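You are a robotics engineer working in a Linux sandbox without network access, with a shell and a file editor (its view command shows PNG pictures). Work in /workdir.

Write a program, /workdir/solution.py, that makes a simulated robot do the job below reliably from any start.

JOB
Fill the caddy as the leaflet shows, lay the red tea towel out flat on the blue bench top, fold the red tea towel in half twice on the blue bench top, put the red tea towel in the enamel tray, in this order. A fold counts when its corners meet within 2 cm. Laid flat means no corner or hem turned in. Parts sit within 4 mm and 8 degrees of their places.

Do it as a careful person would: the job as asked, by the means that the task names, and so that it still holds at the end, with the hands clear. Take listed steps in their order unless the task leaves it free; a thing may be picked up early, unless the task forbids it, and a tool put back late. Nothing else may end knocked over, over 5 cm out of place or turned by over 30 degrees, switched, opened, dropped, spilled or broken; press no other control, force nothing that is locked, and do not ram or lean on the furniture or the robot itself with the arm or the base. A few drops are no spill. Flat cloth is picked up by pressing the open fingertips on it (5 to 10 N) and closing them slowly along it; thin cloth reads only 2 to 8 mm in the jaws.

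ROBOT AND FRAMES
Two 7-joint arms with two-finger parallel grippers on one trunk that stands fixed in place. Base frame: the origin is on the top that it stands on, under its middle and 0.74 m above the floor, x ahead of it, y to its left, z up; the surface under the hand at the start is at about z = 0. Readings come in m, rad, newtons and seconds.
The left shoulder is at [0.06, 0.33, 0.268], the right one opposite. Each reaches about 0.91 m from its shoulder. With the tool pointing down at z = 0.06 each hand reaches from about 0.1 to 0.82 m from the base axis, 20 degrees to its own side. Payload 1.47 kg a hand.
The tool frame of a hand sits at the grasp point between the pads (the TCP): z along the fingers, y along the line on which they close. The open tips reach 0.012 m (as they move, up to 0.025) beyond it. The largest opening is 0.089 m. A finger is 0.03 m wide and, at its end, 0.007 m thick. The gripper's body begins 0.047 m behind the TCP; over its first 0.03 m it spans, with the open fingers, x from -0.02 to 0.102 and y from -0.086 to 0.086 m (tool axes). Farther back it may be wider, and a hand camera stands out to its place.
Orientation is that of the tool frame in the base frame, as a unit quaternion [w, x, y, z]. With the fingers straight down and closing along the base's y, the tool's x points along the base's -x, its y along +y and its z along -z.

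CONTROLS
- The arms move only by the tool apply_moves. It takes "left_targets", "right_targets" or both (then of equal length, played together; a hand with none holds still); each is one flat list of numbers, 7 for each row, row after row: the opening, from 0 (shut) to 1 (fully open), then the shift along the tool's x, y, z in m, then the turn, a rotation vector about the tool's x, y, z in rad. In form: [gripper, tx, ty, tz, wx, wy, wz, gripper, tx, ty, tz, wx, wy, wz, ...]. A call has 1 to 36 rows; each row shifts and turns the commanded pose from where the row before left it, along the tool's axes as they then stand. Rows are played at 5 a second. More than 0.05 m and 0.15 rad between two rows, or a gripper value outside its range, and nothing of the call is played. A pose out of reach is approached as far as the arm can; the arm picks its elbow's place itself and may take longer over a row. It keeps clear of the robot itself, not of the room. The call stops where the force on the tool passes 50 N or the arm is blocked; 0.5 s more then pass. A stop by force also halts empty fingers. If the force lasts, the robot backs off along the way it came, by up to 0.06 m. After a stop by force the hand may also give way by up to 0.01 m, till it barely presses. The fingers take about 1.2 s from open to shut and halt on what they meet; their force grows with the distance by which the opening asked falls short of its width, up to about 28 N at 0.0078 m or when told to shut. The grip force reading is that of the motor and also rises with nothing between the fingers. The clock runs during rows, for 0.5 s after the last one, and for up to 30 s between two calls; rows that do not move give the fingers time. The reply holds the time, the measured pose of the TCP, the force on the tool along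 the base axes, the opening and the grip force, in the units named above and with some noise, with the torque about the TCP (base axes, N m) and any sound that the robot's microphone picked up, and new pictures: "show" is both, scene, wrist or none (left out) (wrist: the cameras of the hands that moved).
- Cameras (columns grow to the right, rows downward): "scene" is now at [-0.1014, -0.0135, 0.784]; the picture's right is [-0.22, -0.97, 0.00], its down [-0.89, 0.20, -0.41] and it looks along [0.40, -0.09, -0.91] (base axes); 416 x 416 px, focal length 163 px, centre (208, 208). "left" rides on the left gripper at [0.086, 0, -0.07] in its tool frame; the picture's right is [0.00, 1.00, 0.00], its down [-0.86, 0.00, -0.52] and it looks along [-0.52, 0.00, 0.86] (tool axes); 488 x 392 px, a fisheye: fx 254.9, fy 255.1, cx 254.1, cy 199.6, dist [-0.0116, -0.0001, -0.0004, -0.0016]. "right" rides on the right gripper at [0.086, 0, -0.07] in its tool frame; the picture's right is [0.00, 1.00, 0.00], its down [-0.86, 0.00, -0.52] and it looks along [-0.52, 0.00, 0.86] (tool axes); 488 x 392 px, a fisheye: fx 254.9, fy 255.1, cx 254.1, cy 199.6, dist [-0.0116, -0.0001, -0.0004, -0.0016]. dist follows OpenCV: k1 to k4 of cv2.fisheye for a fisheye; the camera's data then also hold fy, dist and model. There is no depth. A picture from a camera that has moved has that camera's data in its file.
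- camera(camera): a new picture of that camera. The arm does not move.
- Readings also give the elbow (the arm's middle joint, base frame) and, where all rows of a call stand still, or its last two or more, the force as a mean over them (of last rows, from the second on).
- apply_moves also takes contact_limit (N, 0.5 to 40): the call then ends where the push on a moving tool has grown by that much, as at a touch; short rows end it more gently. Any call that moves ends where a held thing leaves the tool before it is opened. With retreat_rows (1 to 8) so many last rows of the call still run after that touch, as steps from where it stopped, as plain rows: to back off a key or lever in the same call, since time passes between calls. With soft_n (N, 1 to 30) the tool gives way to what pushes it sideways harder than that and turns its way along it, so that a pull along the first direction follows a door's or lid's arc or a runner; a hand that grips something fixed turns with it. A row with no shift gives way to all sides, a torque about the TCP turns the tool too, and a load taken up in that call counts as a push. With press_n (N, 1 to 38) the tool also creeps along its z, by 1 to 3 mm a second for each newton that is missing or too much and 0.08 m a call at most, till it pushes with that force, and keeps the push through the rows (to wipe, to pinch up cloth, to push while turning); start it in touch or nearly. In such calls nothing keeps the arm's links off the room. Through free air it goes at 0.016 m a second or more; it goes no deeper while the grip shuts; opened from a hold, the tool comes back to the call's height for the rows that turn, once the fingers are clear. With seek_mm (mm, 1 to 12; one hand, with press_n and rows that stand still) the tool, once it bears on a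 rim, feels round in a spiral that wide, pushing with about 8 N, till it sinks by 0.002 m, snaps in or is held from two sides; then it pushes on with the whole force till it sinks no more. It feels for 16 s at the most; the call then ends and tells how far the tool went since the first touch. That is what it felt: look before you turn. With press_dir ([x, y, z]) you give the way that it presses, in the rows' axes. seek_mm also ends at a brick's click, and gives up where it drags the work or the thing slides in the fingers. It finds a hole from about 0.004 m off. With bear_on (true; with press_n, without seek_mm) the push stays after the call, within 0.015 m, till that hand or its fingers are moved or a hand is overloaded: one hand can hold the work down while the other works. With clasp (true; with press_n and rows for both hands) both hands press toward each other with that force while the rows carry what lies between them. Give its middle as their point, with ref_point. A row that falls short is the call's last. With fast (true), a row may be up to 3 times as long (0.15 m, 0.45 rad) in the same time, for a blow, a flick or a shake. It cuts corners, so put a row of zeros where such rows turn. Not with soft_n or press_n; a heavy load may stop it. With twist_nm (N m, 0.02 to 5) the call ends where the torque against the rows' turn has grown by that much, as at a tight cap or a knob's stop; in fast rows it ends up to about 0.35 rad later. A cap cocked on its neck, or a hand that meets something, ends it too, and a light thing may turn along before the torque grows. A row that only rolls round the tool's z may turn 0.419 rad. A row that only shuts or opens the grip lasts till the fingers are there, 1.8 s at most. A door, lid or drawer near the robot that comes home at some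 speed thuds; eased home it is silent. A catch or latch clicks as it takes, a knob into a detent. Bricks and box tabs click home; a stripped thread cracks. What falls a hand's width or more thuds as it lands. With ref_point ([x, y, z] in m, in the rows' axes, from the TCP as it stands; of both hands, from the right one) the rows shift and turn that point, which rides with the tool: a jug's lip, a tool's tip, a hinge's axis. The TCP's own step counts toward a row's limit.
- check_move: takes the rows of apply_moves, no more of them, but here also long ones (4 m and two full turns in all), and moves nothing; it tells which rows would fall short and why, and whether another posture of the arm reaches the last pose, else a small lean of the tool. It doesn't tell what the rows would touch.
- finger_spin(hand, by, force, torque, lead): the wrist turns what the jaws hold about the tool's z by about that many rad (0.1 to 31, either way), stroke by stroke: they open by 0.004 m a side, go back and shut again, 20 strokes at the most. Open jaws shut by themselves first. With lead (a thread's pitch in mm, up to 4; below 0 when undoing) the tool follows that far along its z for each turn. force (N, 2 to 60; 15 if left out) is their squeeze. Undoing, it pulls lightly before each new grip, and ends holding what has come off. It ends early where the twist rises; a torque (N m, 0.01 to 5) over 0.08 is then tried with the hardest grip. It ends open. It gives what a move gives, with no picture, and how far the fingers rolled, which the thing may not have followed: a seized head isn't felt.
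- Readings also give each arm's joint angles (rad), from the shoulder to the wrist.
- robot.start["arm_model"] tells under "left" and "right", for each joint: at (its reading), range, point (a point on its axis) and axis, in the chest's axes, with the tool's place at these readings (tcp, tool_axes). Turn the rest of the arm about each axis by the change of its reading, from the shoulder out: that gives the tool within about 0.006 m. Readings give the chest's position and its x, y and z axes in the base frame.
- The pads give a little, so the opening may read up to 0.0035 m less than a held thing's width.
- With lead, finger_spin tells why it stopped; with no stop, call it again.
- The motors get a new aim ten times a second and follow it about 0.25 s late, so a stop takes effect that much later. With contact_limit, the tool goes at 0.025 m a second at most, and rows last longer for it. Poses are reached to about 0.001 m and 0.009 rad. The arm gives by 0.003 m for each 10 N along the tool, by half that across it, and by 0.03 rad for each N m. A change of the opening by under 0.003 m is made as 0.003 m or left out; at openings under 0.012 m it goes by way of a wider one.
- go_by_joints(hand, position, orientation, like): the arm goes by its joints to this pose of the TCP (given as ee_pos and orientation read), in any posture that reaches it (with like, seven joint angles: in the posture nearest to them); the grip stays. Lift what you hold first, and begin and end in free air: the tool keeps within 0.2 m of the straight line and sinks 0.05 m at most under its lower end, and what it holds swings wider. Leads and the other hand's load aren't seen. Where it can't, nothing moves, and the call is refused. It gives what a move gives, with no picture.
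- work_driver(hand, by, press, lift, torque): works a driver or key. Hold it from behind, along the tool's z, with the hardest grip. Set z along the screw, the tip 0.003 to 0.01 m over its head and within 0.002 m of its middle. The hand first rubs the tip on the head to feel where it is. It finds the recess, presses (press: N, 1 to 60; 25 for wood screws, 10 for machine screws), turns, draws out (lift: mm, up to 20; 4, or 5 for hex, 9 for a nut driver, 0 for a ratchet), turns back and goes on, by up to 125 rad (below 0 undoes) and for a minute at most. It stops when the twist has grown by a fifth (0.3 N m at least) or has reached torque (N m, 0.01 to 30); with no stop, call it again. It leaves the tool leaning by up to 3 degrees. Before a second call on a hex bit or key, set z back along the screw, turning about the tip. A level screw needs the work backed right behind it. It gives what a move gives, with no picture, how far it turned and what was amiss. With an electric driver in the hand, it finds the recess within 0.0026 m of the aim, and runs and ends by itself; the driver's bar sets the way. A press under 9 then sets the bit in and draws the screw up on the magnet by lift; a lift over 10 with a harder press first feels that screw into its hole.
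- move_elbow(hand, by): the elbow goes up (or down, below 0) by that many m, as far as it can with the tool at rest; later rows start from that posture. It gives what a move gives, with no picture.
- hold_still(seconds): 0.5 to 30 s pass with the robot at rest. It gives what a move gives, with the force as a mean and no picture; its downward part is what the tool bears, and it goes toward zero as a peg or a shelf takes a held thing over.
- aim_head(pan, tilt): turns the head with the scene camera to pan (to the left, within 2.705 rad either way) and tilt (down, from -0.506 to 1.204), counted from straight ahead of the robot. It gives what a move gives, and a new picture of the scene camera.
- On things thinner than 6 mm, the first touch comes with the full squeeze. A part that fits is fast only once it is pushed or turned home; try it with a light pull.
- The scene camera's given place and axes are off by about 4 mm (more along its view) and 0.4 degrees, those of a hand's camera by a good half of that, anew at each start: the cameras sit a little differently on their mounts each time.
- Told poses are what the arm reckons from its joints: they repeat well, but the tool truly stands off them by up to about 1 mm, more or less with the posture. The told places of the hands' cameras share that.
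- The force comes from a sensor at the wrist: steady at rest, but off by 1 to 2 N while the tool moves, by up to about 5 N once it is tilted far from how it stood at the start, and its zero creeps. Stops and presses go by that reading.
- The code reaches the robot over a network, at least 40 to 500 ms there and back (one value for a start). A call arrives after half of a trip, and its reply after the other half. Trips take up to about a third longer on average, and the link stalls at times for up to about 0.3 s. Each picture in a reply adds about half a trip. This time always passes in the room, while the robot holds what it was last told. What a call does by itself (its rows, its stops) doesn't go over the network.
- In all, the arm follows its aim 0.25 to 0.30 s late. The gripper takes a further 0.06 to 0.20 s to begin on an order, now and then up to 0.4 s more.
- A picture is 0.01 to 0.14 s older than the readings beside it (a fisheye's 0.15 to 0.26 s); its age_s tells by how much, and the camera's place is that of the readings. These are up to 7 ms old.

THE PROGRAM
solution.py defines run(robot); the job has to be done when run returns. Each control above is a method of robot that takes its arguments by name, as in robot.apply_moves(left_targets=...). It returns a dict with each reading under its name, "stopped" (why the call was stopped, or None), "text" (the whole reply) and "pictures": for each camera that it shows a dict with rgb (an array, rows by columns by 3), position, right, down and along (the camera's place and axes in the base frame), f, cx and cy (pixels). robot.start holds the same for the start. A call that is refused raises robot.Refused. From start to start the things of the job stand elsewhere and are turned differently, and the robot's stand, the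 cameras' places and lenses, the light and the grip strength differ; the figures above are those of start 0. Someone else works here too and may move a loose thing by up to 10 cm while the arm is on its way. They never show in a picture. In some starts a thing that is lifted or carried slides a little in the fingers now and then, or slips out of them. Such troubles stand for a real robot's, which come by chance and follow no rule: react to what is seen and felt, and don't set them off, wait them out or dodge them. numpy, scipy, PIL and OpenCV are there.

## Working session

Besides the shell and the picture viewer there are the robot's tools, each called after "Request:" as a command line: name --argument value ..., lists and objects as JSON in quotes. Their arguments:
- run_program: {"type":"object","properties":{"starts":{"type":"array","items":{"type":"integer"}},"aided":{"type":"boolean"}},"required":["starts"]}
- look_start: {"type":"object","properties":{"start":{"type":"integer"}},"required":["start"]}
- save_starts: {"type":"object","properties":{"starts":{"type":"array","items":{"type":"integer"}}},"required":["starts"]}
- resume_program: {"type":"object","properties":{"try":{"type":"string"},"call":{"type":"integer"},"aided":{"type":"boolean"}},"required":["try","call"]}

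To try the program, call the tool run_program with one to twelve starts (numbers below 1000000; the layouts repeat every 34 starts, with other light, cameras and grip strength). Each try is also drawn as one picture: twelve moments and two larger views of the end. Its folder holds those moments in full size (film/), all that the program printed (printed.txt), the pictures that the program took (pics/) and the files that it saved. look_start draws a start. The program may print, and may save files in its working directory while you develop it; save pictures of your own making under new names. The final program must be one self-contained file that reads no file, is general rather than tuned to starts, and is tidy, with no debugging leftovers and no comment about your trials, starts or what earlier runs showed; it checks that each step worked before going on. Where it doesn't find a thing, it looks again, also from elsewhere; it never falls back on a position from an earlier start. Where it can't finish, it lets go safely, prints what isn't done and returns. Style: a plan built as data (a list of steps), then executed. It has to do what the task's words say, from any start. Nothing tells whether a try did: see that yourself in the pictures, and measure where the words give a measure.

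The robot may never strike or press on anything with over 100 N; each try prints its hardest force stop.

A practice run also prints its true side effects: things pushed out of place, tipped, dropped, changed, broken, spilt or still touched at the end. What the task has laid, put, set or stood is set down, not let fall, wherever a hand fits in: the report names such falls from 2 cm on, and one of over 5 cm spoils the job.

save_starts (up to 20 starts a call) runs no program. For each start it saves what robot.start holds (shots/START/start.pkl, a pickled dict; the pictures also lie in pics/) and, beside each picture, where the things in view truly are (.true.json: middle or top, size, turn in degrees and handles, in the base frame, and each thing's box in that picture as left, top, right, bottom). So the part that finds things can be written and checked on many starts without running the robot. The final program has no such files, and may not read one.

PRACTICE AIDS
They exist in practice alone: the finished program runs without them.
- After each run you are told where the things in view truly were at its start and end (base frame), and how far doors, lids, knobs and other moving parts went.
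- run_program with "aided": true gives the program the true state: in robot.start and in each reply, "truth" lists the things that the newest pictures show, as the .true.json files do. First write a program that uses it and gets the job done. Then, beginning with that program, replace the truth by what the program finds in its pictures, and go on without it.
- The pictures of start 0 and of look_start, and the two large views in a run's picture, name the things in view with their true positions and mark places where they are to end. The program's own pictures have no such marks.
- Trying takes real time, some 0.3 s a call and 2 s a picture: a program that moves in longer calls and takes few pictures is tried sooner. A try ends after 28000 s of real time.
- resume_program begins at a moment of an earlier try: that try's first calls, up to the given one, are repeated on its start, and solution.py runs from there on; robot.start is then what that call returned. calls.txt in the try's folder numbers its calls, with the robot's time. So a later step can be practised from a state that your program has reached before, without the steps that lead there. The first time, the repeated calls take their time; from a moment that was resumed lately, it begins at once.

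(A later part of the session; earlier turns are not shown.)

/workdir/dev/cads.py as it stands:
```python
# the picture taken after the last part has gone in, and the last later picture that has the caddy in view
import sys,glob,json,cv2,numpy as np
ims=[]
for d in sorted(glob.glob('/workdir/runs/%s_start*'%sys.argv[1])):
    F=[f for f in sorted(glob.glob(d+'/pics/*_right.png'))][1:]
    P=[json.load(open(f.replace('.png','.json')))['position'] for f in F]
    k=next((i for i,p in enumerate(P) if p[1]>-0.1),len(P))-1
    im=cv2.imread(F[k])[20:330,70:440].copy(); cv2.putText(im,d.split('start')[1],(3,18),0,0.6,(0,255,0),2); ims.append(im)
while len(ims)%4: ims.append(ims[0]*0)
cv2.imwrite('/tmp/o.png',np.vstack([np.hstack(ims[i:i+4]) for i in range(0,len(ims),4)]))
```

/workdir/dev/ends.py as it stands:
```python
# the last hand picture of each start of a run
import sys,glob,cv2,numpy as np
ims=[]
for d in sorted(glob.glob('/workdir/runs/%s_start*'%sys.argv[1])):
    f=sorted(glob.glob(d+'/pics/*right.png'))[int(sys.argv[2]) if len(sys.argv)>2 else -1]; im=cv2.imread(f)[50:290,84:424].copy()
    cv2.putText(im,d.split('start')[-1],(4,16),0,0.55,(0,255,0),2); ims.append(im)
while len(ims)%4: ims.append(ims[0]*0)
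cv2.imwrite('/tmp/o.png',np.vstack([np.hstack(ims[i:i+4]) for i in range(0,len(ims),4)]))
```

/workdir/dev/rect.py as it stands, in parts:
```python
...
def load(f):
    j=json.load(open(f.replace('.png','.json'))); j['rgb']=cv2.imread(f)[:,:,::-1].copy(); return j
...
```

View /tmp/cads.png

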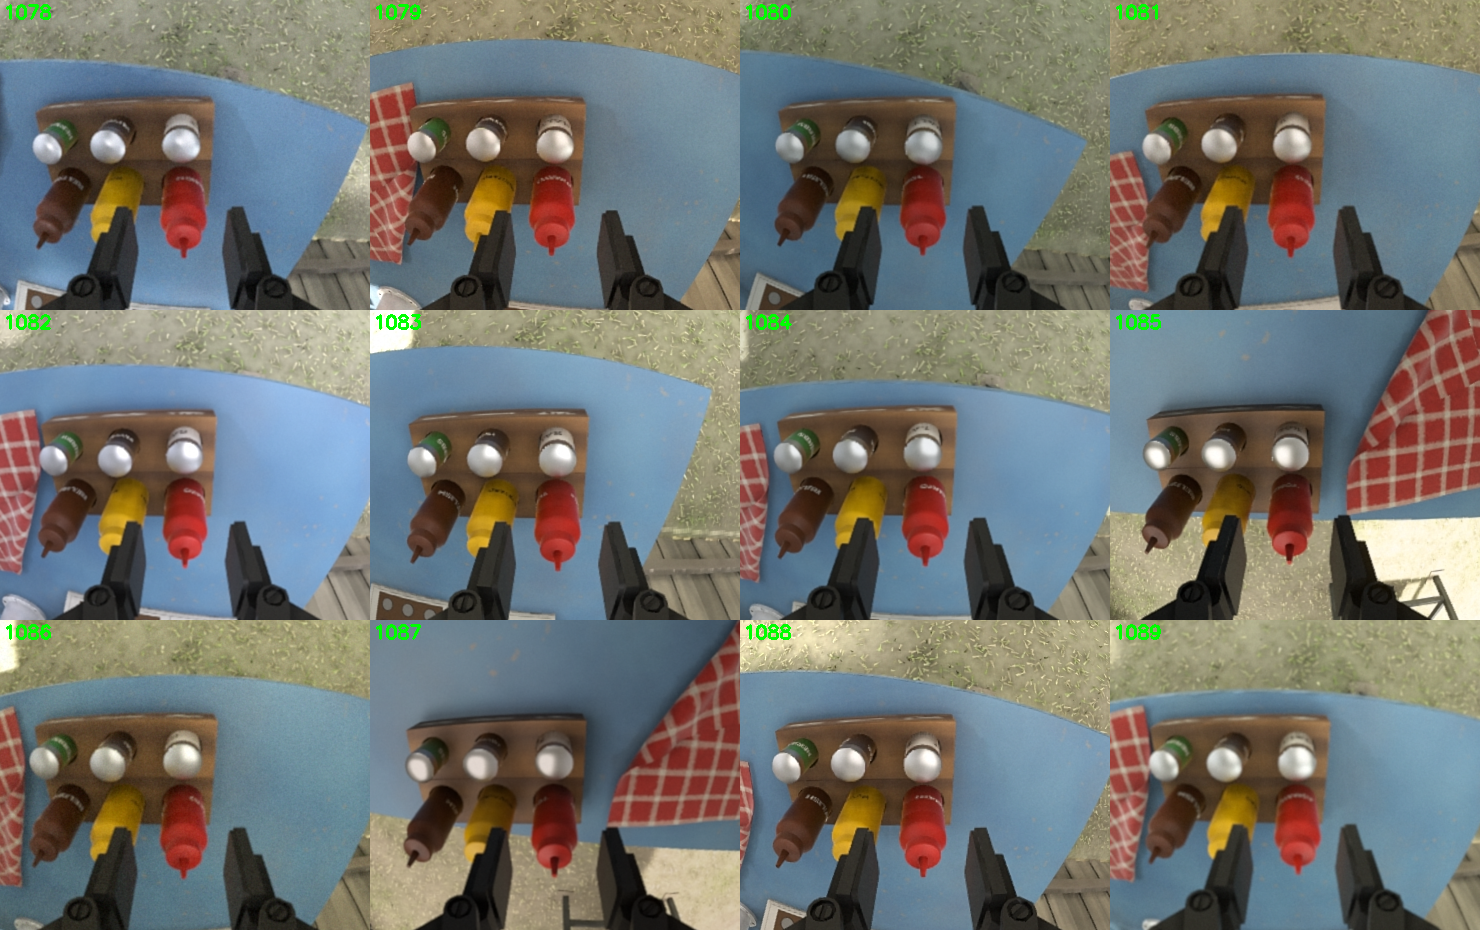

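View /tmp/ends.png

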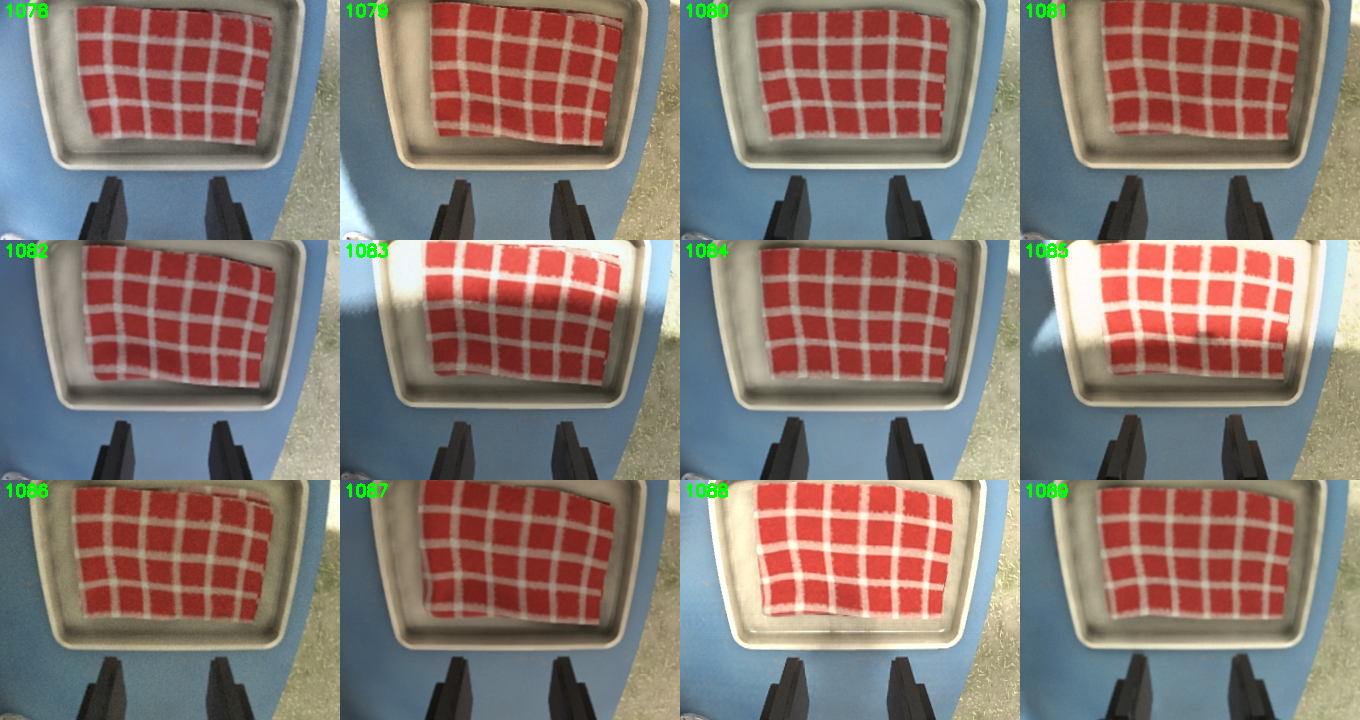

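```bash
cd /workdir; cat dev/f2s.py; echo ------; cat dev/gaps.py; echo -----; ls -t /tmp/*.py /tmp/*.pkl /tmp/*.txt 2>/dev/null | head; ls runs | cut -d_ -f1 | uniq -c | tail -15
```

```text
import sys,re,glob,ast,numpy as np
np.set_printoptions(linewidth=220,suppress=True,precision=1)
rows=[];names=[];ENDS=[];F2=[];TS=[]
for run in sys.argv[1:]:
  for d in sorted(glob.glob('/workdir/runs/%s_start*'%run)):
    try: L=open(d+'/log.txt').read()
    except: continue
    def al(tag,sub=''): return [np.array(ast.literal_eval(m),float) for m in re.findall(r'TOWEL %s %s (\[\[.*?\]\]) open'%(tag,sub),L)]
    f1=al('fold the towel in half'); f2=al('fold the towel in half again'); e=al('put the towel in the tray'); tu=al("turn the folded towel to the bench's edge"); ts=al("turn the towel's hems to the bench's edge")
    if not(f1 and len(f2)==2 and e): continue
    B=[[np.array([float(x) for x in p.split()])*1000 for p in m] for m in re.findall(r'BELOW \[(.*?)\] \[(.*?)\]',L)]
    ang=float(re.findall(r'OUT \S+ far \S+ (\S+)',L[:L.index('STEP fold the towel in half again')])[-1])
    p,b,c,t=f2[0],f2[1],e[-1],tu[-1]
    low=lambda q:(q[0]+q[1])[:2]/2; up=lambda q:(q[2]+q[3])[:2]/2
    S=L[L.index('STEP fold the towel in half again'):]
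    g=float(re.findall(r'GRIP \[(\S+)\]',S)[0])*1000
    names.append(d[14:].replace('_start',':')+' L%d'%(int(d.split('start')[1])%34))
    rows.append((*low(t),ang,g,*(low(p)-low(t)),*(B[-1][1]-low(p)),*(up(p)-low(p)),up(p)[0]*0+p[2:,2].mean(),*(low(b)-low(p)),*(up(b)-B[-1][1]),*(up(b)-low(b)),*(low(ts[-1])-up(ts[-1])),*(low(c)-up(c))))
    ENDS.append(c-c.mean(0)); F2.append(b-b.mean(0)); TS.append(ts[-1]-ts[-1].mean(0))
A=np.array(rows)
print('              low(2)     ang   g   pulled(2)  seenerr(2)  up-low@look(2) z  moved(2)  up-aim(2) gapf2(2) gapturn(2) gapend(2)')
for i in np.argsort(A[:,11]+A[:,12]): print('%-13s'%names[i],' '.join('%5.0f'%v if k!=3 else '%5.1f'%v for k,v in enumerate(A[i])))
print('mean         ',' '.join('%5.1f'%v for v in A.mean(0)));print('sd           ',' '.join('%5.1f'%v for v in A.std(0)))
for k in (11,12,15,16,19,20): print('corr %2d      '%k,' '.join('%5.2f'%v for v in np.corrcoef(A.T)[k]))
for n,E in (('f2',F2),('turn',TS),('end',ENDS)): print(n,np.mean(E,0).ravel(),np.std(E,0).ravel())
import pickle; pickle.dump((A,np.array(ENDS),np.array(F2)),open('/tmp/f2s.pkl','wb'))
------
import sys,re,glob,ast,numpy as np
np.set_printoptions(linewidth=220,suppress=True)
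rows=[]
for run in sys.argv[1:]:
  for d in sorted(glob.glob('/workdir/runs/%s_start*'%run)):
    try: L=open(d+'/log.txt').read()
    except: continue
    def al(tag,sub=''): return [np.array(ast.literal_eval(m)) for m in re.findall(r'TOWEL %s %s (\[\[.*?\]\]) open'%(tag,sub),L)]
    f1=al('fold the towel in half'); f2=al('fold the towel in half again'); e=al('put the towel in the tray'); ld=al('fold the towel in half','landed'); sc=al('fold the towel in half','scooped')
    if not(f1 and len(f2)>1 and e): continue
    g=re.findall(r'GRIP \[(\S+), (\S+)\]',L)[0]
    B=[np.array([float(x) for x in m.split()])*1000 for m in re.findall(r'BELOW \[.*?\] \[(.*?)\]',L)]
    a=f1[-1]; b=f2[-1]; p=f2[-2]; c=e[-1]; l=ld[-1]
    gap=lambda c:max(np.linalg.norm(x-y) for x in c for y in c)
    s=lambda v:'%3d,%3d'%tuple(np.round(v[:2]))
    rows.append((gap(c),'%-9s L%-2d g%s/%s | land L %s z%d R %s z%d | f1 L %s R %s | see %s moved %s | 3-0 %s 2-1 %s | f2 %d end %d'%(d[14:].replace('_start',':'),int(d.split('start')[1])%34,g[0][4:],g[1][4:],s(l[0]-l[1]),l[0][2],s(l[3]-l[2]),l[3][2],s(a[0]-a[1]),s(a[3]-a[2]),s(B[-1]-(p[0]+p[1])[:2]/2),s((b[0]+b[1]-p[0]-p[1])/2),s(b[3]-b[0]),s(b[2]-b[1]),gap(b),gap(c))))
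G=np.array([r[0] for r in rows]); print(len(G),np.percentile(G,(10,50,75,90,95,100)).round(),(G>=20).sum())
rows.sort(key=lambda r:-r[0])
for r in rows[:14]+rows[len(rows)//2:len(rows)//2+5]: print(r[1])
-----
/tmp/hem.pkl
/tmp/f2s.pkl
/tmp/mock2.py
/tmp/cmp2.py
/tmp/show.py
/tmp/cmp.py
/tmp/cmp.pkl
/tmp/m2.py
/tmp/m.py
/tmp/v.py
     12 114
      1 115
     12 116
     12 117
     12 118
      1 119
      1 120
      1 121
      1 122
     12 124
     12 125
     12 126
      1 127
      1 128
     12 129
```

```bash
cd /workdir; python3 - <<'E'
import pickle,numpy as np
np.set_printoptions(linewidth=200,suppress=True,precision=1)
A,E,F=pickle.load(open('/tmp/f2s.pkl','rb'))
print(len(A))
print('end mean',E.mean(0)); print('f2 mean',F.mean(0))
d=(E[:,2]+E[:,3]-E[:,0]-E[:,1])/2; print('end up-low',d.mean(0),d.std(0), np.percentile(d[:,1],(0,5,25,50,75,95,100)))
d=(F[:,2]+F[:,3]-F[:,0]-F[:,1])/2; print('f2 up-low',d.mean(0),d.std(0))
for k in range(0,len(A),12):
    d=(E[k:k+12,2]+E[k:k+12,3]-E[k:k+12,0]-E[k:k+12,1])/2; print(k,d.mean(0),d.std(0))
from scipy.spatial.distance import pdist
for dx,dy in [(0,0),(2,-3),(2,0),(2,-1.5),(0,-3),(2,3),(0,3),(1,-1.5)]:
    X=E.copy(); X[:,2:,:2]+=(dx,dy); g=np.array([pdist(x).max() for x in X]); print(dx,dy,np.percentile(g,(50,75,90,95,100)))
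E
python3 dev/f2s.py 125 | tail -22
```

```text
77
end mean [[ 1.8 -1.5 -0.8]
 [-0.  -0.2 -2.2]
 [-2.6  1.5  2.3]
 [ 0.8  0.1  0.7]]
f2 mean [[-0.7  0.6 -0.8]
 [ 0.1 -0.8 -2.4]
 [ 2.6 -0.8  2.4]
 [-2.   1.1  0.8]]
end up-low [-1.8  1.6  3. ] [4.4 5.3 0.8] [-10.   -9.   -0.5   2.    5.5   9.6  15. ]
f2 up-low [0.6 0.2 3.1] [4.4 5.2 1.3]
0 [-2.5 -4.5  3.4] [5.4 5.3 1.3]
12 [-2.8  2.7  2.7] [3.2 4.9 0.5]
24 [-0.2  1.8  2.9] [3.  3.9 0.4]
36 [-0.6  2.7  3. ] [4.3 3.5 0.4]
48 [-3.7  3.3  3.1] [3.9 4.8 0.9]
60 [-2.4  3.2  2.9] [4.7 5.3 0.3]
72 [2.2 2.9 3.1] [3.2 3.2 0.4]
0 0 [10.6 13.2 15.4 17.9 28.1]
2 -3 [ 9.5 13.3 15.7 19.6 24.6]
2 0 [10.5 12.9 16.1 18.2 27.1]
2 -1.5 [ 9.6 12.9 15.1 18.7 25.8]
0 -3 [ 9.9 13.3 16.1 18.5 25.7]
2 3 [10.9 14.  17.3 19.6 29.7]
0 3 [11.2 14.2 17.5 20.2 30.6]
1 -1.5 [ 9.9 13.1 15.1 18.  26.3]
125:212 L8      162  -214    -0   2.9   150   -14     4     0   119    41   125   -10    -8    -6   -10     8    -2     8    -2     9    -4
125:404 L30     164  -246    -0   2.4   148   -13     1    -2   110    40   120   -12    -4   -17    -8    -4    -5    -4    -6    -2    -8
125:478 L2      164  -250    -0   2.4   149   -12     4     3   118    36   123    -8    -8    -8    -9     4     2     2     0     4    -1
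125:401 L27     164  -250     0   2.9   147   -16    -0     4   125    46   132    -8    -5   -13    -6    -6     3    -5     2    -7     0
125:479 L3      160  -250     0   2.7   160   -16     2    -1   121    46   132    -2    -2    -9    -3    -6    -2    -6    -3    -5    -4
125:476 L0      163  -251    -0   3.0   156   -18     2    -0   125    46   130    -0     0    -6    -2    -3    -2    -4    -4    -2    -4
125:1062 L8     160  -214    -0   2.7   159   -17     2     4   114    43   124     0    -0    -4   -12    -2    -6    -4    -8     6    -8
125:480 L4      162  -258     0   2.7   154    -9     3     4   112    40   124    -0     0    -6   -10    -2    -6    -3    -6    -2    -8
125:2003 L31    158  -214    -0   2.9   160   -12     4     0   108    38   118     0     0    -4   -10     0   -10    -0   -11     2   -12
125:449 L7      111  -252    -0   2.7   212   -16     2     3   104    40   120     0     0    -5   -10    -3    -7    -3    -8    -4    -8
125:477 L1      157  -210    -0   2.7   176   -22    -2     4   108    53   134     0     0    -6     0    -7     4    -7     4    -6     2
mean          157.5 -238.2  -0.3   2.7 159.8 -14.6   1.7   1.3 114.2  42.4 125.0  -4.4  -3.0  -7.6  -7.3  -1.5  -3.0  -1.9  -3.8  -0.1  -5.0
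sd             14.3  18.0   0.3   0.2  17.7   3.6   1.6   2.6   6.9   4.6   5.4   5.0   3.5   3.8   3.6   4.3   4.0   4.1   4.3   5.0   3.9
corr 11       -0.39  0.22 -0.02  0.44  0.56 -0.44  0.10  0.53 -0.06  0.33  0.34  1.00  0.90  0.72  0.18 -0.49 -0.29 -0.52 -0.25 -0.34 -0.15
corr 12       -0.37  0.17 -0.06  0.33  0.53 -0.44 -0.00  0.43 -0.14  0.36  0.28  0.90  1.00  0.44  0.22 -0.67 -0.39 -0.71 -0.33 -0.51 -0.28
corr 15        0.17  0.14 -0.14 -0.06 -0.32  0.58  0.61 -0.29 -0.03 -0.67 -0.56 -0.49 -0.67  0.20 -0.57  1.00 -0.12  0.99 -0.17  0.88 -0.17
corr 16        0.32 -0.06  0.02 -0.06 -0.24 -0.43 -0.48  0.15  0.48  0.54  0.68 -0.29 -0.39 -0.31  0.62 -0.12  1.00 -0.06  0.99 -0.25  0.98
corr 19        0.23  0.39 -0.28 -0.05 -0.32  0.41  0.48 -0.23 -0.09 -0.54 -0.54 -0.34 -0.51  0.33 -0.60  0.88 -0.25  0.85 -0.31  1.00 -0.27
corr 20        0.27  0.00  0.02 -0.02 -0.15 -0.52 -0.46  0.23  0.48  0.61  0.77 -0.15 -0.28 -0.19  0.65 -0.17  0.98 -0.12  0.98 -0.27  1.00
f2 [ 0.6  1.7 -0.7  0.9  1.3 -2.2  1.5 -1.7  2.2 -3.  -1.3  0.8] [1.8 3.7 0.4 3.  3.3 0.3 3.1 3.2 0.4 2.1 1.7 0.2]
turn [-0.1 -2.1 -0.3 -1.7 -1.7 -4.5 -1.2  2.4  3.7  3.1  1.3  1. ] [2.1 3.8 0.7 2.5 3.5 1.9 3.  3.3 1.5 2.2 1.8 1. ]
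end [ 0.8 -2.5 -0.9 -0.9 -2.5 -2.1 -1.9  2.9  2.4  2.   2.1  0.6] [2.2 3.6 0.3 3.5 3.5 0.3 3.6 2.9 0.3 2.5 1.6 0.4]
```

Request:
run_program --starts '[1090,1091,1092,1093,1094,1095,1096,1097,1098,1099,1100,1101]'

```text
start 1090: the program ran to its end; ended at 582 s after 264 calls; force stops 0; side effects: none; picture: runs/130_start1090/film.png
truly, at the start (base frame, m): sauce caddy middle [0.48, -0.634, 0.017], turned 99.0 degrees; tomato sauce bottle middle [0.223, -0.537, 0.065], turned 164.0 degrees; mustard bottle middle [0.32, -0.835, 0.065], turned 127.0 degrees; relish bottle middle [0.25, -0.711, 0.065], turned 68.0 degrees; salt pot middle [0.521, -0.788, 0.035], turned -81.0 degrees; pepper pot middle [0.414, -0.846, 0.035], turned 29.0 degrees; herb pot middle [0.307, -0.634, 0.035], turned -90.0 degrees; red tea towel middle [0.318, -0.291, 0.003], its own corners [[0.39, -0.25, 0.002], [0.133, -0.088, 0.004], [0.306, -0.316, 0.002], [0.498, -0.494, 0.004]], 72% lying open; blue bench top top [0.24, -0.3, 0.0], turned 90.0 degrees; towel tray top [0.395, 0.045, 0.004], turned 90.0 degrees; leaflet middle [0.069, -0.622, 0.133], turned 87.0 degrees; enamel tray middle [0.395, 0.045, 0.015], turned 90.0 degrees
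truly, at the end (base frame, m): sauce caddy middle [0.479, -0.634, 0.017], turned 99.0 degrees; mustard bottle middle [0.45, -0.639, 0.073], turned 120.0 degrees; relish bottle middle [0.438, -0.579, 0.073], turned 62.0 degrees; pepper pot middle [0.512, -0.63, 0.043], turned 23.0 degrees; herb pot middle [0.5, -0.568, 0.043], turned -95.0 degrees; red tea towel middle [0.4, 0.048, 0.009], its own corners [[0.506, 0.118, 0.006], [0.502, 0.124, 0.005], [0.512, 0.123, 0.009], [0.513, 0.122, 0.008]], 27% lying open; blue bench top top [0.24, -0.3, 0.0], turned 90.0 degrees; towel tray top [0.395, 0.045, 0.004], turned 90.0 degrees; enamel tray middle [0.395, 0.045, 0.015], turned 90.0 degrees
The caddy is filled, and the towel lies folded in the tray.

start 1091: the program ran to its end; ended at 554 s after 275 calls; force stops 0; side effects: none; picture: runs/130_start1091/film.png
truly, at the start (base frame, m): sauce caddy middle [0.506, -0.653, 0.017], turned 86.0 degrees; tomato sauce bottle middle [0.224, -0.671, 0.065], turned -95.0 degrees; mustard bottle middle [0.308, -0.792, 0.065], turned -123.0 degrees; relish bottle middle [0.15, -0.44, 0.065], turned -43.0 degrees; salt pot middle [0.212, -0.778, 0.035], turned -10.0 degrees; pepper pot middle [0.39, -0.646, 0.035], turned -39.0 degrees; herb pot middle [0.352, -0.578, 0.035], turned -52.0 degrees; red tea towel middle [0.331, -0.295, 0.003], its own corners [[0.404, -0.256, 0.002], [0.152, -0.087, 0.004], [0.318, -0.319, 0.002], [0.505, -0.503, 0.004]], 72% lying open; blue bench top top [0.24, -0.3, 0.0], turned 90.0 degrees; towel tray top [0.395, 0.045, 0.004], turned 90.0 degrees; leaflet middle [0.017, -0.722, 0.133], turned 94.0 degrees; enamel tray middle [0.395, 0.045, 0.015], turned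 90.0 degrees
truly, at the end (base frame, m): sauce caddy middle [0.506, -0.653, 0.017], turned 86.0 degrees; mustard bottle middle [0.476, -0.652, 0.073], turned -127.0 degrees; relish bottle middle [0.481, -0.588, 0.073], turned -63.0 degrees; pepper pot middle [0.537, -0.657, 0.043], turned 112.0 degrees; herb pot middle [0.543, -0.593, 0.043], turned -86.0 degrees; red tea towel middle [0.405, 0.045, 0.008], its own corners [[0.514, 0.12, 0.007], [0.513, 0.122, 0.005], [0.516, 0.116, 0.009], [0.519, 0.113, 0.008]], 26% lying open; blue bench top top [0.24, -0.3, 0.0], turned 90.0 degrees; towel tray top [0.395, 0.045, 0.004], turned 90.0 degrees; enamel tray middle [0.395, 0.045, 0.015], turned 90.0 degrees
The caddy is filled, and the towel lies folded in the tray.

start 1092: the program ran to its end; ended at 473 s after 253 calls; force stops 0; side effects: none; picture: runs/130_start1092/film.png
truly, at the start (base frame, m): sauce caddy middle [0.49, -0.675, 0.017], turned 83.0 degrees; tomato sauce bottle middle [0.267, -0.471, 0.065], turned -164.0 degrees; mustard bottle middle [0.29, -0.551, 0.065], turned 171.0 degrees; relish bottle middle [0.268, -0.711, 0.065], turned 119.0 degrees; salt pot middle [0.262, -0.634, 0.035], turned 145.0 degrees; pepper pot middle [0.365, -0.527, 0.035], turned -10.0 degrees; herb pot middle [0.315, -0.822, 0.035], turned -14.0 degrees; red tea towel middle [0.401, -0.303, 0.003], its own corners [[0.476, -0.266, 0.002], [0.228, -0.09, 0.004], [0.388, -0.327, 0.002], [0.569, -0.516, 0.004]], 72% lying open; blue bench top top [0.24, -0.3, 0.0], turned 90.0 degrees; towel tray top [0.395, 0.045, 0.004], turned 90.0 degrees; leaflet middle [0.038, -0.659, 0.133], turned 95.0 degrees; enamel tray middle [0.395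, 0.045, 0.015], turned 90.0 degrees
truly, at the end (base frame, m): sauce caddy middle [0.49, -0.675, 0.017], turned 83.0 degrees; relish bottle middle [0.469, -0.609, 0.073], turned 112.0 degrees; herb pot middle [0.531, -0.618, 0.043], turned -19.0 degrees; red tea towel middle [0.403, 0.044, 0.008], its own corners [[0.516, 0.118, 0.007], [0.515, 0.109, 0.005], [0.51, 0.117, 0.01], [0.516, 0.116, 0.008]], 27% lying open; blue bench top top [0.24, -0.3, 0.0], turned 90.0 degrees; towel tray top [0.395, 0.045, 0.004], turned 90.0 degrees; enamel tray middle [0.395, 0.045, 0.015], turned 90.0 degrees
The caddy is filled, and the towel lies folded in the tray.

start 1093: the program ran to its end; ended at 526 s after 260 calls; force stops 0; side effects: none; picture: runs/130_start1093/film.png
truly, at the start (base frame, m): sauce caddy middle [0.489, -0.702, 0.017], turned 72.0 degrees; tomato sauce bottle middle [0.545, -0.511, 0.065], turned 68.0 degrees; mustard bottle middle [0.377, -0.495, 0.065], turned -7.0 degrees; relish bottle middle [0.251, -0.675, 0.065], turned 42.0 degrees; salt pot middle [0.307, -0.471, 0.035], turned 157.0 degrees; pepper pot middle [0.173, -0.419, 0.035], turned -152.0 degrees; herb pot middle [0.357, -0.771, 0.035], turned 91.0 degrees; red tea towel middle [0.373, -0.258, 0.003], its own corners [[0.445, -0.219, 0.002], [0.19, -0.054, 0.004], [0.361, -0.283, 0.002], [0.551, -0.463, 0.004]], 72% lying open; blue bench top top [0.24, -0.25, 0.0], turned 90.0 degrees; towel tray top [0.395, 0.095, 0.004], turned 90.0 degrees; leaflet middle [0.065, -0.679, 0.133], turned 81.0 degrees; enamel tray middle [0.395, 0.095, 0.015], turned 90.0 degrees
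truly, at the end (base frame, m): red tea towel middle [0.405, 0.095, 0.008], its own corners [[0.515, 0.17, 0.006], [0.514, 0.172, 0.005], [0.511, 0.171, 0.009], [0.515, 0.166, 0.008]], 27% lying open; blue bench top top [0.24, -0.25, 0.0], turned 90.0 degrees; towel tray top [0.395, 0.095, 0.004], turned 90.0 degrees; enamel tray middle [0.395, 0.095, 0.015], turned 90.0 degrees
The caddy is filled, and the towel lies folded in the tray.

start 1094: the program ran to its end; ended at 592 s after 262 calls; force stops 0; side effects: none; picture: runs/130_start1094/film.png
truly, at the start (base frame, m): sauce caddy middle [0.489, -0.563, 0.017], turned 93.0 degrees; tomato sauce bottle middle [0.322, -0.533, 0.065], turned 14.0 degrees; mustard bottle middle [0.385, -0.569, 0.065], turned 88.0 degrees; relish bottle middle [0.344, -0.417, 0.065], turned -19.0 degrees; salt pot middle [0.267, -0.712, 0.035], turned -92.0 degrees; pepper pot middle [0.355, -0.724, 0.035], turned 61.0 degrees; herb pot middle [0.385, -0.648, 0.035], turned 36.0 degrees; red tea towel middle [0.398, -0.201, 0.003], its own corners [[0.471, -0.161, 0.002], [0.216, 0.004, 0.004], [0.387, -0.227, 0.002], [0.575, -0.407, 0.003]], 72% lying open; blue bench top top [0.24, -0.2, 0.0], turned 90.0 degrees; towel tray top [0.395, 0.145, 0.004], turned 90.0 degrees; leaflet middle [0.113, -0.644, 0.133], turned 85.0 degrees; enamel tray middle [0.395, 0.145, 0.015], turned 90.0 degrees
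truly, at the end (base frame, m): sauce caddy middle [0.487, -0.563, 0.017], turned 92.0 degrees; red tea towel middle [0.407, 0.148, 0.008], its own corners [[0.523, 0.217, 0.006], [0.52, 0.219, 0.005], [0.517, 0.212, 0.01], [0.522, 0.213, 0.008]], 27% lying open; blue bench top top [0.24, -0.2, 0.0], turned 90.0 degrees; towel tray top [0.395, 0.145, 0.004], turned 90.0 degrees; enamel tray middle [0.395, 0.145, 0.015], turned 90.0 degrees
The caddy is filled, and the towel lies folded in the tray.

start 1095: the program ran to its end; ended at 493 s after 252 calls; force stops 0; side effects: none; picture: runs/130_start1095/film.png
truly, at the start (base frame, m): sauce caddy middle [0.444, -0.643, 0.017], turned 94.0 degrees; tomato sauce bottle middle [0.12, -0.469, 0.065], turned 68.0 degrees; mustard bottle middle [0.255, -0.62, 0.065], turned 156.0 degrees; relish bottle middle [0.319, -0.547, 0.065], turned -94.0 degrees; salt pot middle [0.245, -0.727, 0.035], turned -84.0 degrees; pepper pot middle [0.35, -0.807, 0.035], turned -82.0 degrees; herb pot middle [0.281, -0.791, 0.035], turned -73.0 degrees; red tea towel middle [0.333, -0.303, 0.003], its own corners [[0.404, -0.261, 0.002], [0.143, -0.106, 0.004], [0.321, -0.329, 0.002], [0.518, -0.502, 0.004]], 72% lying open; blue bench top top [0.19, -0.3, 0.0], turned 90.0 degrees; towel tray top [0.345, 0.045, 0.004], turned 90.0 degrees; leaflet middle [0.001, -0.74, 0.133], turned 83.0 degrees; enamel tray middle [0.345, 0.045, 0.015], turned 90.0 degrees
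truly, at the end (base frame, m): sauce caddy middle [0.446, -0.638, 0.017], turned 92.0 degrees; tomato sauce bottle middle [0.418, -0.704, 0.073], turned 9.0 degrees; mustard bottle middle [0.415, -0.64, 0.073], turned 158.0 degrees; relish bottle middle [0.413, -0.577, 0.073], turned -92.0 degrees; salt pot middle [0.48, -0.7, 0.043], turned -79.0 degrees; pepper pot middle [0.477, -0.639, 0.043], turned -78.0 degrees; herb pot middle [0.476, -0.574, 0.043], turned -55.0 degrees; red tea towel middle [0.354, 0.046, 0.009], its own corners [[0.464, 0.116, 0.007], [0.465, 0.116, 0.005], [0.465, 0.114, 0.009], [0.467, 0.113, 0.007]], 26% lying open; blue bench top top [0.19, -0.3, 0.0], turned 90.0 degrees; towel tray top [0.345, 0.045, 0.004], turned 90.0 degrees; enamel tray middle [0.345, 0.045, 0.015], turned 90.0 degrees
The caddy is filled, and the towel lies folded in the tray.

start 1096: the program ran to its end; ended at 535 s after 272 calls; force stops 0; side effects: none; picture: runs/130_start1096/film.png
truly, at the start (base frame, m): sauce caddy middle [0.497, -0.597, 0.017], turned 80.0 degrees; tomato sauce bottle middle [0.313, -0.524, 0.065], turned 45.0 degrees; mustard bottle middle [0.506, -0.747, 0.065], turned 3.0 degrees; relish bottle middle [0.317, -0.663, 0.065], turned -166.0 degrees; salt pot middle [0.327, -0.446, 0.035], turned 15.0 degrees; pepper pot middle [0.317, -0.784, 0.035], turned 1.0 degrees; herb pot middle [0.346, -0.59, 0.035], turned 75.0 degrees; red tea towel middle [0.395, -0.236, 0.003], its own corners [[0.467, -0.195, 0.002], [0.21, -0.034, 0.004], [0.384, -0.262, 0.002], [0.576, -0.439, 0.004]], 72% lying open; blue bench top top [0.24, -0.25, 0.0], turned 90.0 degrees; towel tray top [0.395, 0.095, 0.004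], turned 90.0 degrees; enamel tray middle [0.395, 0.095, 0.015], turned 90.0 degrees; leaflet middle [0.025, -0.635, 0.133], turned 94.0 degrees
truly, at the end (base frame, m): sauce caddy middle [0.498, -0.598, 0.017], turned 79.0 degrees; relish bottle middle [0.481, -0.53, 0.073], turned -162.0 degrees; herb pot middle [0.542, -0.542, 0.043], turned 124.0 degrees; red tea towel middle [0.403, 0.097, 0.009], its own corners [[0.517, 0.159, 0.006], [0.514, 0.162, 0.005], [0.516, 0.167, 0.009], [0.517, 0.167, 0.007]], 27% lying open; blue bench top top [0.24, -0.25, 0.0], turned 90.0 degrees; towel tray top [0.395, 0.095, 0.004], turned 90.0 degrees; enamel tray middle [0.395, 0.095, 0.015], turned 90.0 degrees
The caddy is filled, and the towel lies folded in the tray.

start 1097: the program ran to its end; ended at 506 s after 260 calls; force stops 0; side effects: none; picture: runs/130_start1097/film.png
truly, at the start (base frame, m): sauce caddy middle [0.518, -0.706, 0.017], turned 90.0 degrees; tomato sauce bottle middle [0.241, -0.764, 0.065], turned 98.0 degrees; mustard bottle middle [0.301, -0.841, 0.065], turned 71.0 degrees; relish bottle middle [0.266, -0.614, 0.065], turned 148.0 degrees; salt pot middle [0.469, -0.566, 0.035], turned -85.0 degrees; pepper pot middle [0.272, -0.547, 0.035], turned 138.0 degrees; herb pot middle [0.314, -0.482, 0.035], turned 79.0 degrees; red tea towel middle [0.403, -0.296, 0.003], its own corners [[0.475, -0.258, 0.002], [0.227, -0.085, 0.004], [0.389, -0.321, 0.002], [0.574, -0.506, 0.004]], 72% lying open; blue bench top top [0.24, -0.3, 0.0], turned 90.0 degrees; towel tray top [0.395, 0.045, 0.004], turned 90.0 degrees; leaflet middle [0.067, -0.619, 0.133], turned 90.0 degrees; enamel tray middle [0.395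, 0.045, 0.015], turned 90.0 degrees
truly, at the end (base frame, m): sauce caddy middle [0.517, -0.706, 0.017], turned 90.0 degrees; relish bottle middle [0.486, -0.643, 0.073], turned 148.0 degrees; herb pot middle [0.55, -0.641, 0.043], turned 80.0 degrees; red tea towel middle [0.403, 0.049, 0.008], its own corners [[0.513, 0.123, 0.007], [0.511, 0.12, 0.005], [0.512, 0.121, 0.01], [0.517, 0.122, 0.008]], 27% lying open; blue bench top top [0.24, -0.3, 0.0], turned 90.0 degrees; towel tray top [0.395, 0.045, 0.004], turned 90.0 degrees; enamel tray middle [0.395, 0.045, 0.015], turned 90.0 degrees
The caddy is filled, and the towel lies folded in the tray.

start 1098: the program ran to its end; ended at 623 s after 274 calls; force stops 0; side effects: none; picture: runs/130_start1098/film.png
truly, at the start (base frame, m): sauce caddy middle [0.507, -0.657, 0.017], turned 86.0 degrees; tomato sauce bottle middle [0.329, -0.558, 0.065], turned 68.0 degrees; mustard bottle middle [0.271, -0.733, 0.065], turned -35.0 degrees; relish bottle middle [0.343, -0.643, 0.065], turned 32.0 degrees; salt pot middle [0.296, -0.863, 0.035], turned 66.0 degrees; pepper pot middle [0.41, -0.801, 0.035], turned -124.0 degrees; herb pot middle [0.174, -0.47, 0.035], turned 104.0 degrees; red tea towel middle [0.353, -0.288, 0.003], its own corners [[0.425, -0.248, 0.002], [0.171, -0.084, 0.004], [0.341, -0.314, 0.002], [0.531, -0.494, 0.004]], 72% lying open; blue bench top top [0.24, -0.3, 0.0], turned 90.0 degrees; towel tray top [0.395, 0.045, 0.004], turned 90.0 degrees; leaflet middle [0.096, -0.765, 0.133], turned 87.0 degrees; enamel tray middle [0.395, 0.045, 0.015], turned 90.0 degrees
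truly, at the end (base frame, m): sauce caddy middle [0.508, -0.659, 0.017], turned 87.0 degrees; relish bottle middle [0.48, -0.593, 0.073], turned 28.0 degrees; herb pot middle [0.544, -0.596, 0.043], turned 99.0 degrees; red tea towel middle [0.408, 0.047, 0.009], its own corners [[0.521, 0.114, 0.007], [0.519, 0.12, 0.005], [0.521, 0.115, 0.009], [0.523, 0.111, 0.008]], 27% lying open; blue bench top top [0.24, -0.3, 0.0], turned 90.0 degrees; towel tray top [0.395, 0.045, 0.004], turned 90.0 degrees; enamel tray middle [0.395, 0.045, 0.015], turned 90.0 degrees
The caddy is filled, and the towel lies folded in the tray.

start 1099: the program ran to its end; ended at 522 s after 249 calls; force stops 0; side effects: none; picture: runs/130_start1099/film.png
truly, at the start (base frame, m): sauce caddy middle [0.511, -0.638, 0.017], turned 93.0 degrees; tomato sauce bottle middle [0.344, -0.475, 0.065], turned 144.0 degrees; mustard bottle middle [0.334, -0.633, 0.065], turned -9.0 degrees; relish bottle middle [0.301, -0.559, 0.065], turned -144.0 degrees; salt pot middle [0.391, -0.752, 0.035], turned -5.0 degrees; pepper pot middle [0.327, -0.784, 0.035], turned -114.0 degrees; herb pot middle [0.394, -0.572, 0.035], turned -89.0 degrees; red tea towel middle [0.364, -0.24, 0.003], its own corners [[0.436, -0.199, 0.002], [0.18, -0.036, 0.004], [0.352, -0.265, 0.002], [0.543, -0.443, 0.004]], 72% lying open; blue bench top top [0.24, -0.25, 0.0], turned 90.0 degrees; towel tray top [0.395, 0.095, 0.004], turned 90.0 degrees; leaflet middle [0.08, -0.7, 0.133], turned 93.0 degrees; enamel tray middle [0.395, 0.095, 0.015], turned 90.0 degrees
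truly, at the end (base frame, m): sauce caddy middle [0.511, -0.638, 0.017], turned 93.0 degrees; relish bottle middle [0.477, -0.578, 0.073], turned -126.0 degrees; herb pot middle [0.538, -0.573, 0.043], turned -132.0 degrees; red tea towel middle [0.4, 0.095, 0.008], its own corners [[0.511, 0.163, 0.006], [0.505, 0.167, 0.005], [0.513, 0.168, 0.01], [0.516, 0.166, 0.008]], 27% lying open; blue bench top top [0.24, -0.25, 0.0], turned 90.0 degrees; towel tray top [0.395, 0.095, 0.004], turned 90.0 degrees; enamel tray middle [0.395, 0.095, 0.015], turned 90.0 degrees
The caddy is filled, and the towel lies folded in the tray.

start 1100: the program ran to its end; ended at 510 s after 258 calls; force stops 0; side effects: none; picture: runs/130_start1100/film.png
truly, at the start (base frame, m): sauce caddy middle [0.518, -0.647, 0.017], turned 87.0 degrees; tomato sauce bottle middle [0.222, -0.618, 0.065], turned 99.0 degrees; mustard bottle middle [0.367, -0.752, 0.065], turned 22.0 degrees; relish bottle middle [0.258, -0.791, 0.065], turned 118.0 degrees; salt pot middle [0.331, -0.544, 0.035], turned 139.0 degrees; pepper pot middle [0.412, -0.554, 0.035], turned 8.0 degrees; herb pot middle [0.295, -0.723, 0.035], turned -114.0 degrees; red tea towel middle [0.403, -0.297, 0.003], its own corners [[0.478, -0.261, 0.002], [0.232, -0.082, 0.004], [0.39, -0.321, 0.002], [0.569, -0.512, 0.004]], 72% lying open; blue bench top top [0.24, -0.3, 0.0], turned 90.0 degrees; towel tray top [0.395, 0.045, 0.004], turned 90.0 degrees; leaflet middle [0.066, -0.662, 0.133], turned 94.0 degrees; enamel tray middle [0.395, 0.045, 0.015], turned 90.0 degrees
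truly, at the end (base frame, m): sauce caddy middle [0.518, -0.647, 0.017], turned 87.0 degrees; relish bottle middle [0.492, -0.582, 0.073], turned 114.0 degrees; pepper pot middle [0.551, -0.649, 0.043], turned -26.0 degrees; herb pot middle [0.555, -0.587, 0.043], turned -118.0 degrees; red tea towel middle [0.404, 0.044, 0.008], its own corners [[0.516, 0.109, 0.006], [0.51, 0.112, 0.005], [0.521, 0.112, 0.009], [0.522, 0.113, 0.007]], 28% lying open; blue bench top top [0.24, -0.3, 0.0], turned 90.0 degrees; towel tray top [0.395, 0.045, 0.004], turned 90.0 degrees; enamel tray middle [0.395, 0.045, 0.015], turned 90.0 degrees
The caddy is filled, and the towel lies folded in the tray.

start 1101: the program ran to its end; ended at 604 s after 280 calls; force stops 0; side effects: none; picture: runs/130_start1101/film.png
truly, at the start (base frame, m): sauce caddy middle [0.472, -0.648, 0.017], turned 73.0 degrees; tomato sauce bottle middle [0.31, -0.563, 0.065], turned 94.0 degrees; mustard bottle middle [0.152, -0.676, 0.065], turned 65.0 degrees; relish bottle middle [0.23, -0.688, 0.065], turned 122.0 degrees; salt pot middle [0.314, -0.471, 0.035], turned -11.0 degrees; pepper pot middle [0.327, -0.788, 0.035], turned 63.0 degrees; herb pot middle [0.228, -0.553, 0.035], turned 58.0 degrees; red tea towel middle [0.344, -0.295, 0.003], its own corners [[0.417, -0.255, 0.002], [0.162, -0.089, 0.004], [0.332, -0.32, 0.002], [0.521, -0.501, 0.004]], 72% lying open; blue bench top top [0.24, -0.3, 0.0], turned 90.0 degrees; towel tray top [0.395, 0.045, 0.004], turned 90.0 degrees; leaflet middle [-0.001, -0.63, 0.133], turned 88.0 degrees; enamel tray middle [0.395, 0.045, 0.015], turned 90.0 degrees
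truly, at the end (base frame, m): sauce caddy middle [0.471, -0.649, 0.017], turned 69.0 degrees; mustard bottle middle [0.445, -0.638, 0.073], turned 58.0 degrees; relish bottle middle [0.467, -0.579, 0.073], turned 147.0 degrees; herb pot middle [0.524, -0.602, 0.043], turned 56.0 degrees; red tea towel middle [0.407, 0.043, 0.009], its own corners [[0.524, 0.103, 0.007], [0.52, 0.11, 0.005], [0.521, 0.107, 0.009], [0.522, 0.105, 0.008]], 27% lying open; blue bench top top [0.24, -0.3, 0.0], turned 90.0 degrees; towel tray top [0.395, 0.045, 0.004], turned 90.0 degrees; enamel tray middle [0.395, 0.045, 0.015], turned 90.0 degrees
The caddy is filled, and the towel lies folded in the tray.
```

```bash
cd /workdir; python3 - <<'E'
import numpy as np
from scipy.spatial.distance import pdist
C={1090:[[0.506,0.118,0.006],[0.502,0.124,0.005],[0.512,0.123,0.009],[0.513,0.122,0.008]],
1091:[[0.514,0.12,0.007],[0.513,0.122,0.005],[0.516,0.116,0.009],[0.519,0.113,0.008]],
1092:[[0.516,0.118,0.007],[0.515,0.109,0.005],[0.51,0.117,0.01],[0.516,0.116,0.008]],
1093:[[0.515,0.17,0.006],[0.514,0.172,0.005],[0.511,0.171,0.009],[0.515,0.166,0.008]],
1094:[[0.523,0.217,0.006],[0.52,0.219,0.005],[0.517,0.212,0.01],[0.522,0.213,0.008]],
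1095:[[0.464,0.116,0.007],[0.465,0.116,0.005],[0.465,0.114,0.009],[0.467,0.113,0.007]],
1096:[[0.517,0.159,0.006],[0.514,0.162,0.005],[0.516,0.167,0.009],[0.517,0.167,0.007]],
1097:[[0.513,0.123,0.007],[0.511,0.12,0.005],[0.512,0.121,0.01],[0.517,0.122,0.008]],
1098:[[0.521,0.114,0.007],[0.519,0.12,0.005],[0.521,0.115,0.009],[0.523,0.111,0.008]],
1099:[[0.511,0.163,0.006],[0.505,0.167,0.005],[0.513,0.168,0.01],[0.516,0.166,0.008]],
1100:[[0.516,0.109,0.006],[0.51,0.112,0.005],[0.521,0.112,0.009],[0.522,0.113,0.007]],
1101:[[0.524,0.103,0.007],[0.52,0.11,0.005],[0.521,0.107,0.009],[0.522,0.105,0.008]]}
for k,v in C.items():
    v=np.array(v)*1000; print(k, round(pdist(v).max(),1), (v[2]+v[3]-v[0]-v[1])[:2]/2)
# seat errors of the parts that the report lists
import itertools
S=[((0.479,-0.634,99),[(0.45,-0.639),(0.438,-0.579),(0.512,-0.63),(0.5,-0.568)]),
((0.506,-0.653,86),[(0.476,-0.652),(0.481,-0.588),(0.537,-0.657),(0.543,-0.593)]),
((0.446,-0.638,92),[(0.418,-0.704),(0.415,-0.64),(0.413,-0.577),(0.48,-0.7),(0.477,-0.639),(0.476,-0.574)]),
((0.471,-0.649,69),[(0.445,-0.638),(0.467,-0.579),(0.524,-0.602)]),
((0.447,-0.584,-82),[(0.47,-0.517),(0.477,-0.579),(0.406,-0.526),(0.416,-0.588)])]
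for (x,y,a),P in S:
    a=np.radians(a); R=np.array([[np.cos(a),np.sin(a)],[-np.sin(a),np.cos(a)]])
    print([tuple(np.round(R@(np.array(p)-(x,y))*1000,1)) for p in P])
E
cat runs/130_*/printed.txt | sort | uniq -c; python3 dev/cads.py 130; cp /tmp/o.png /tmp/cads.png; python3 dev/ends.py 130; cp /tmp/o.png /tmp/ends.png
```

```text
1090 11.6 [8.5 1.5]
1091 11.2 [ 4.  -6.5]
1092 10.7 [-2.5  3. ]
1093 6.8 [-1.5 -2.5]
1094 9.1 [-2.  -5.5]
1095 4.5 [ 1.5 -2.5]
1096 8.6 [1.  6.5]
1097 7.0 [2.5 0. ]
1098 10.3 [ 2. -4.]
1099 11.4 [6.5 2. ]
1100 12.2 [8.5 2. ]
1101 8.3 [-0.5 -0.5]
[(np.float64(-0.4), np.float64(29.4)), (np.float64(60.7), np.float64(31.9)), (np.float64(-1.2), np.float64(-33.2)), (np.float64(61.9), np.float64(-31.1))]
[(np.float64(-1.1), np.float64(30.0)), (np.float64(63.1), np.float64(29.5)), (np.float64(-1.8), np.float64(-31.2)), (np.float64(62.4), np.float64(-32.7))]
[(np.float64(-65.0), np.float64(30.3)), (np.float64(-0.9), np.float64(31.1)), (np.float64(62.1), np.float64(30.9)), (np.float64(-63.1), np.float64(-31.8)), (np.float64(-2.1), np.float64(-30.9)), (np.float64(62.9), np.float64(-32.2))]
[(np.float64(1.0), np.float64(28.2)), (np.float64(63.9), np.float64(28.8)), (np.float64(62.9), np.float64(-32.6))]
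[(np.float64(-63.1), np.float64(32.1)), (np.float64(-0.8), np.float64(30.4)), (np.float64(-63.1), np.float64(-32.5)), (np.float64(-0.4), np.float64(-31.3))]
     12 The caddy is filled, and the towel lies folded in the tray.
```

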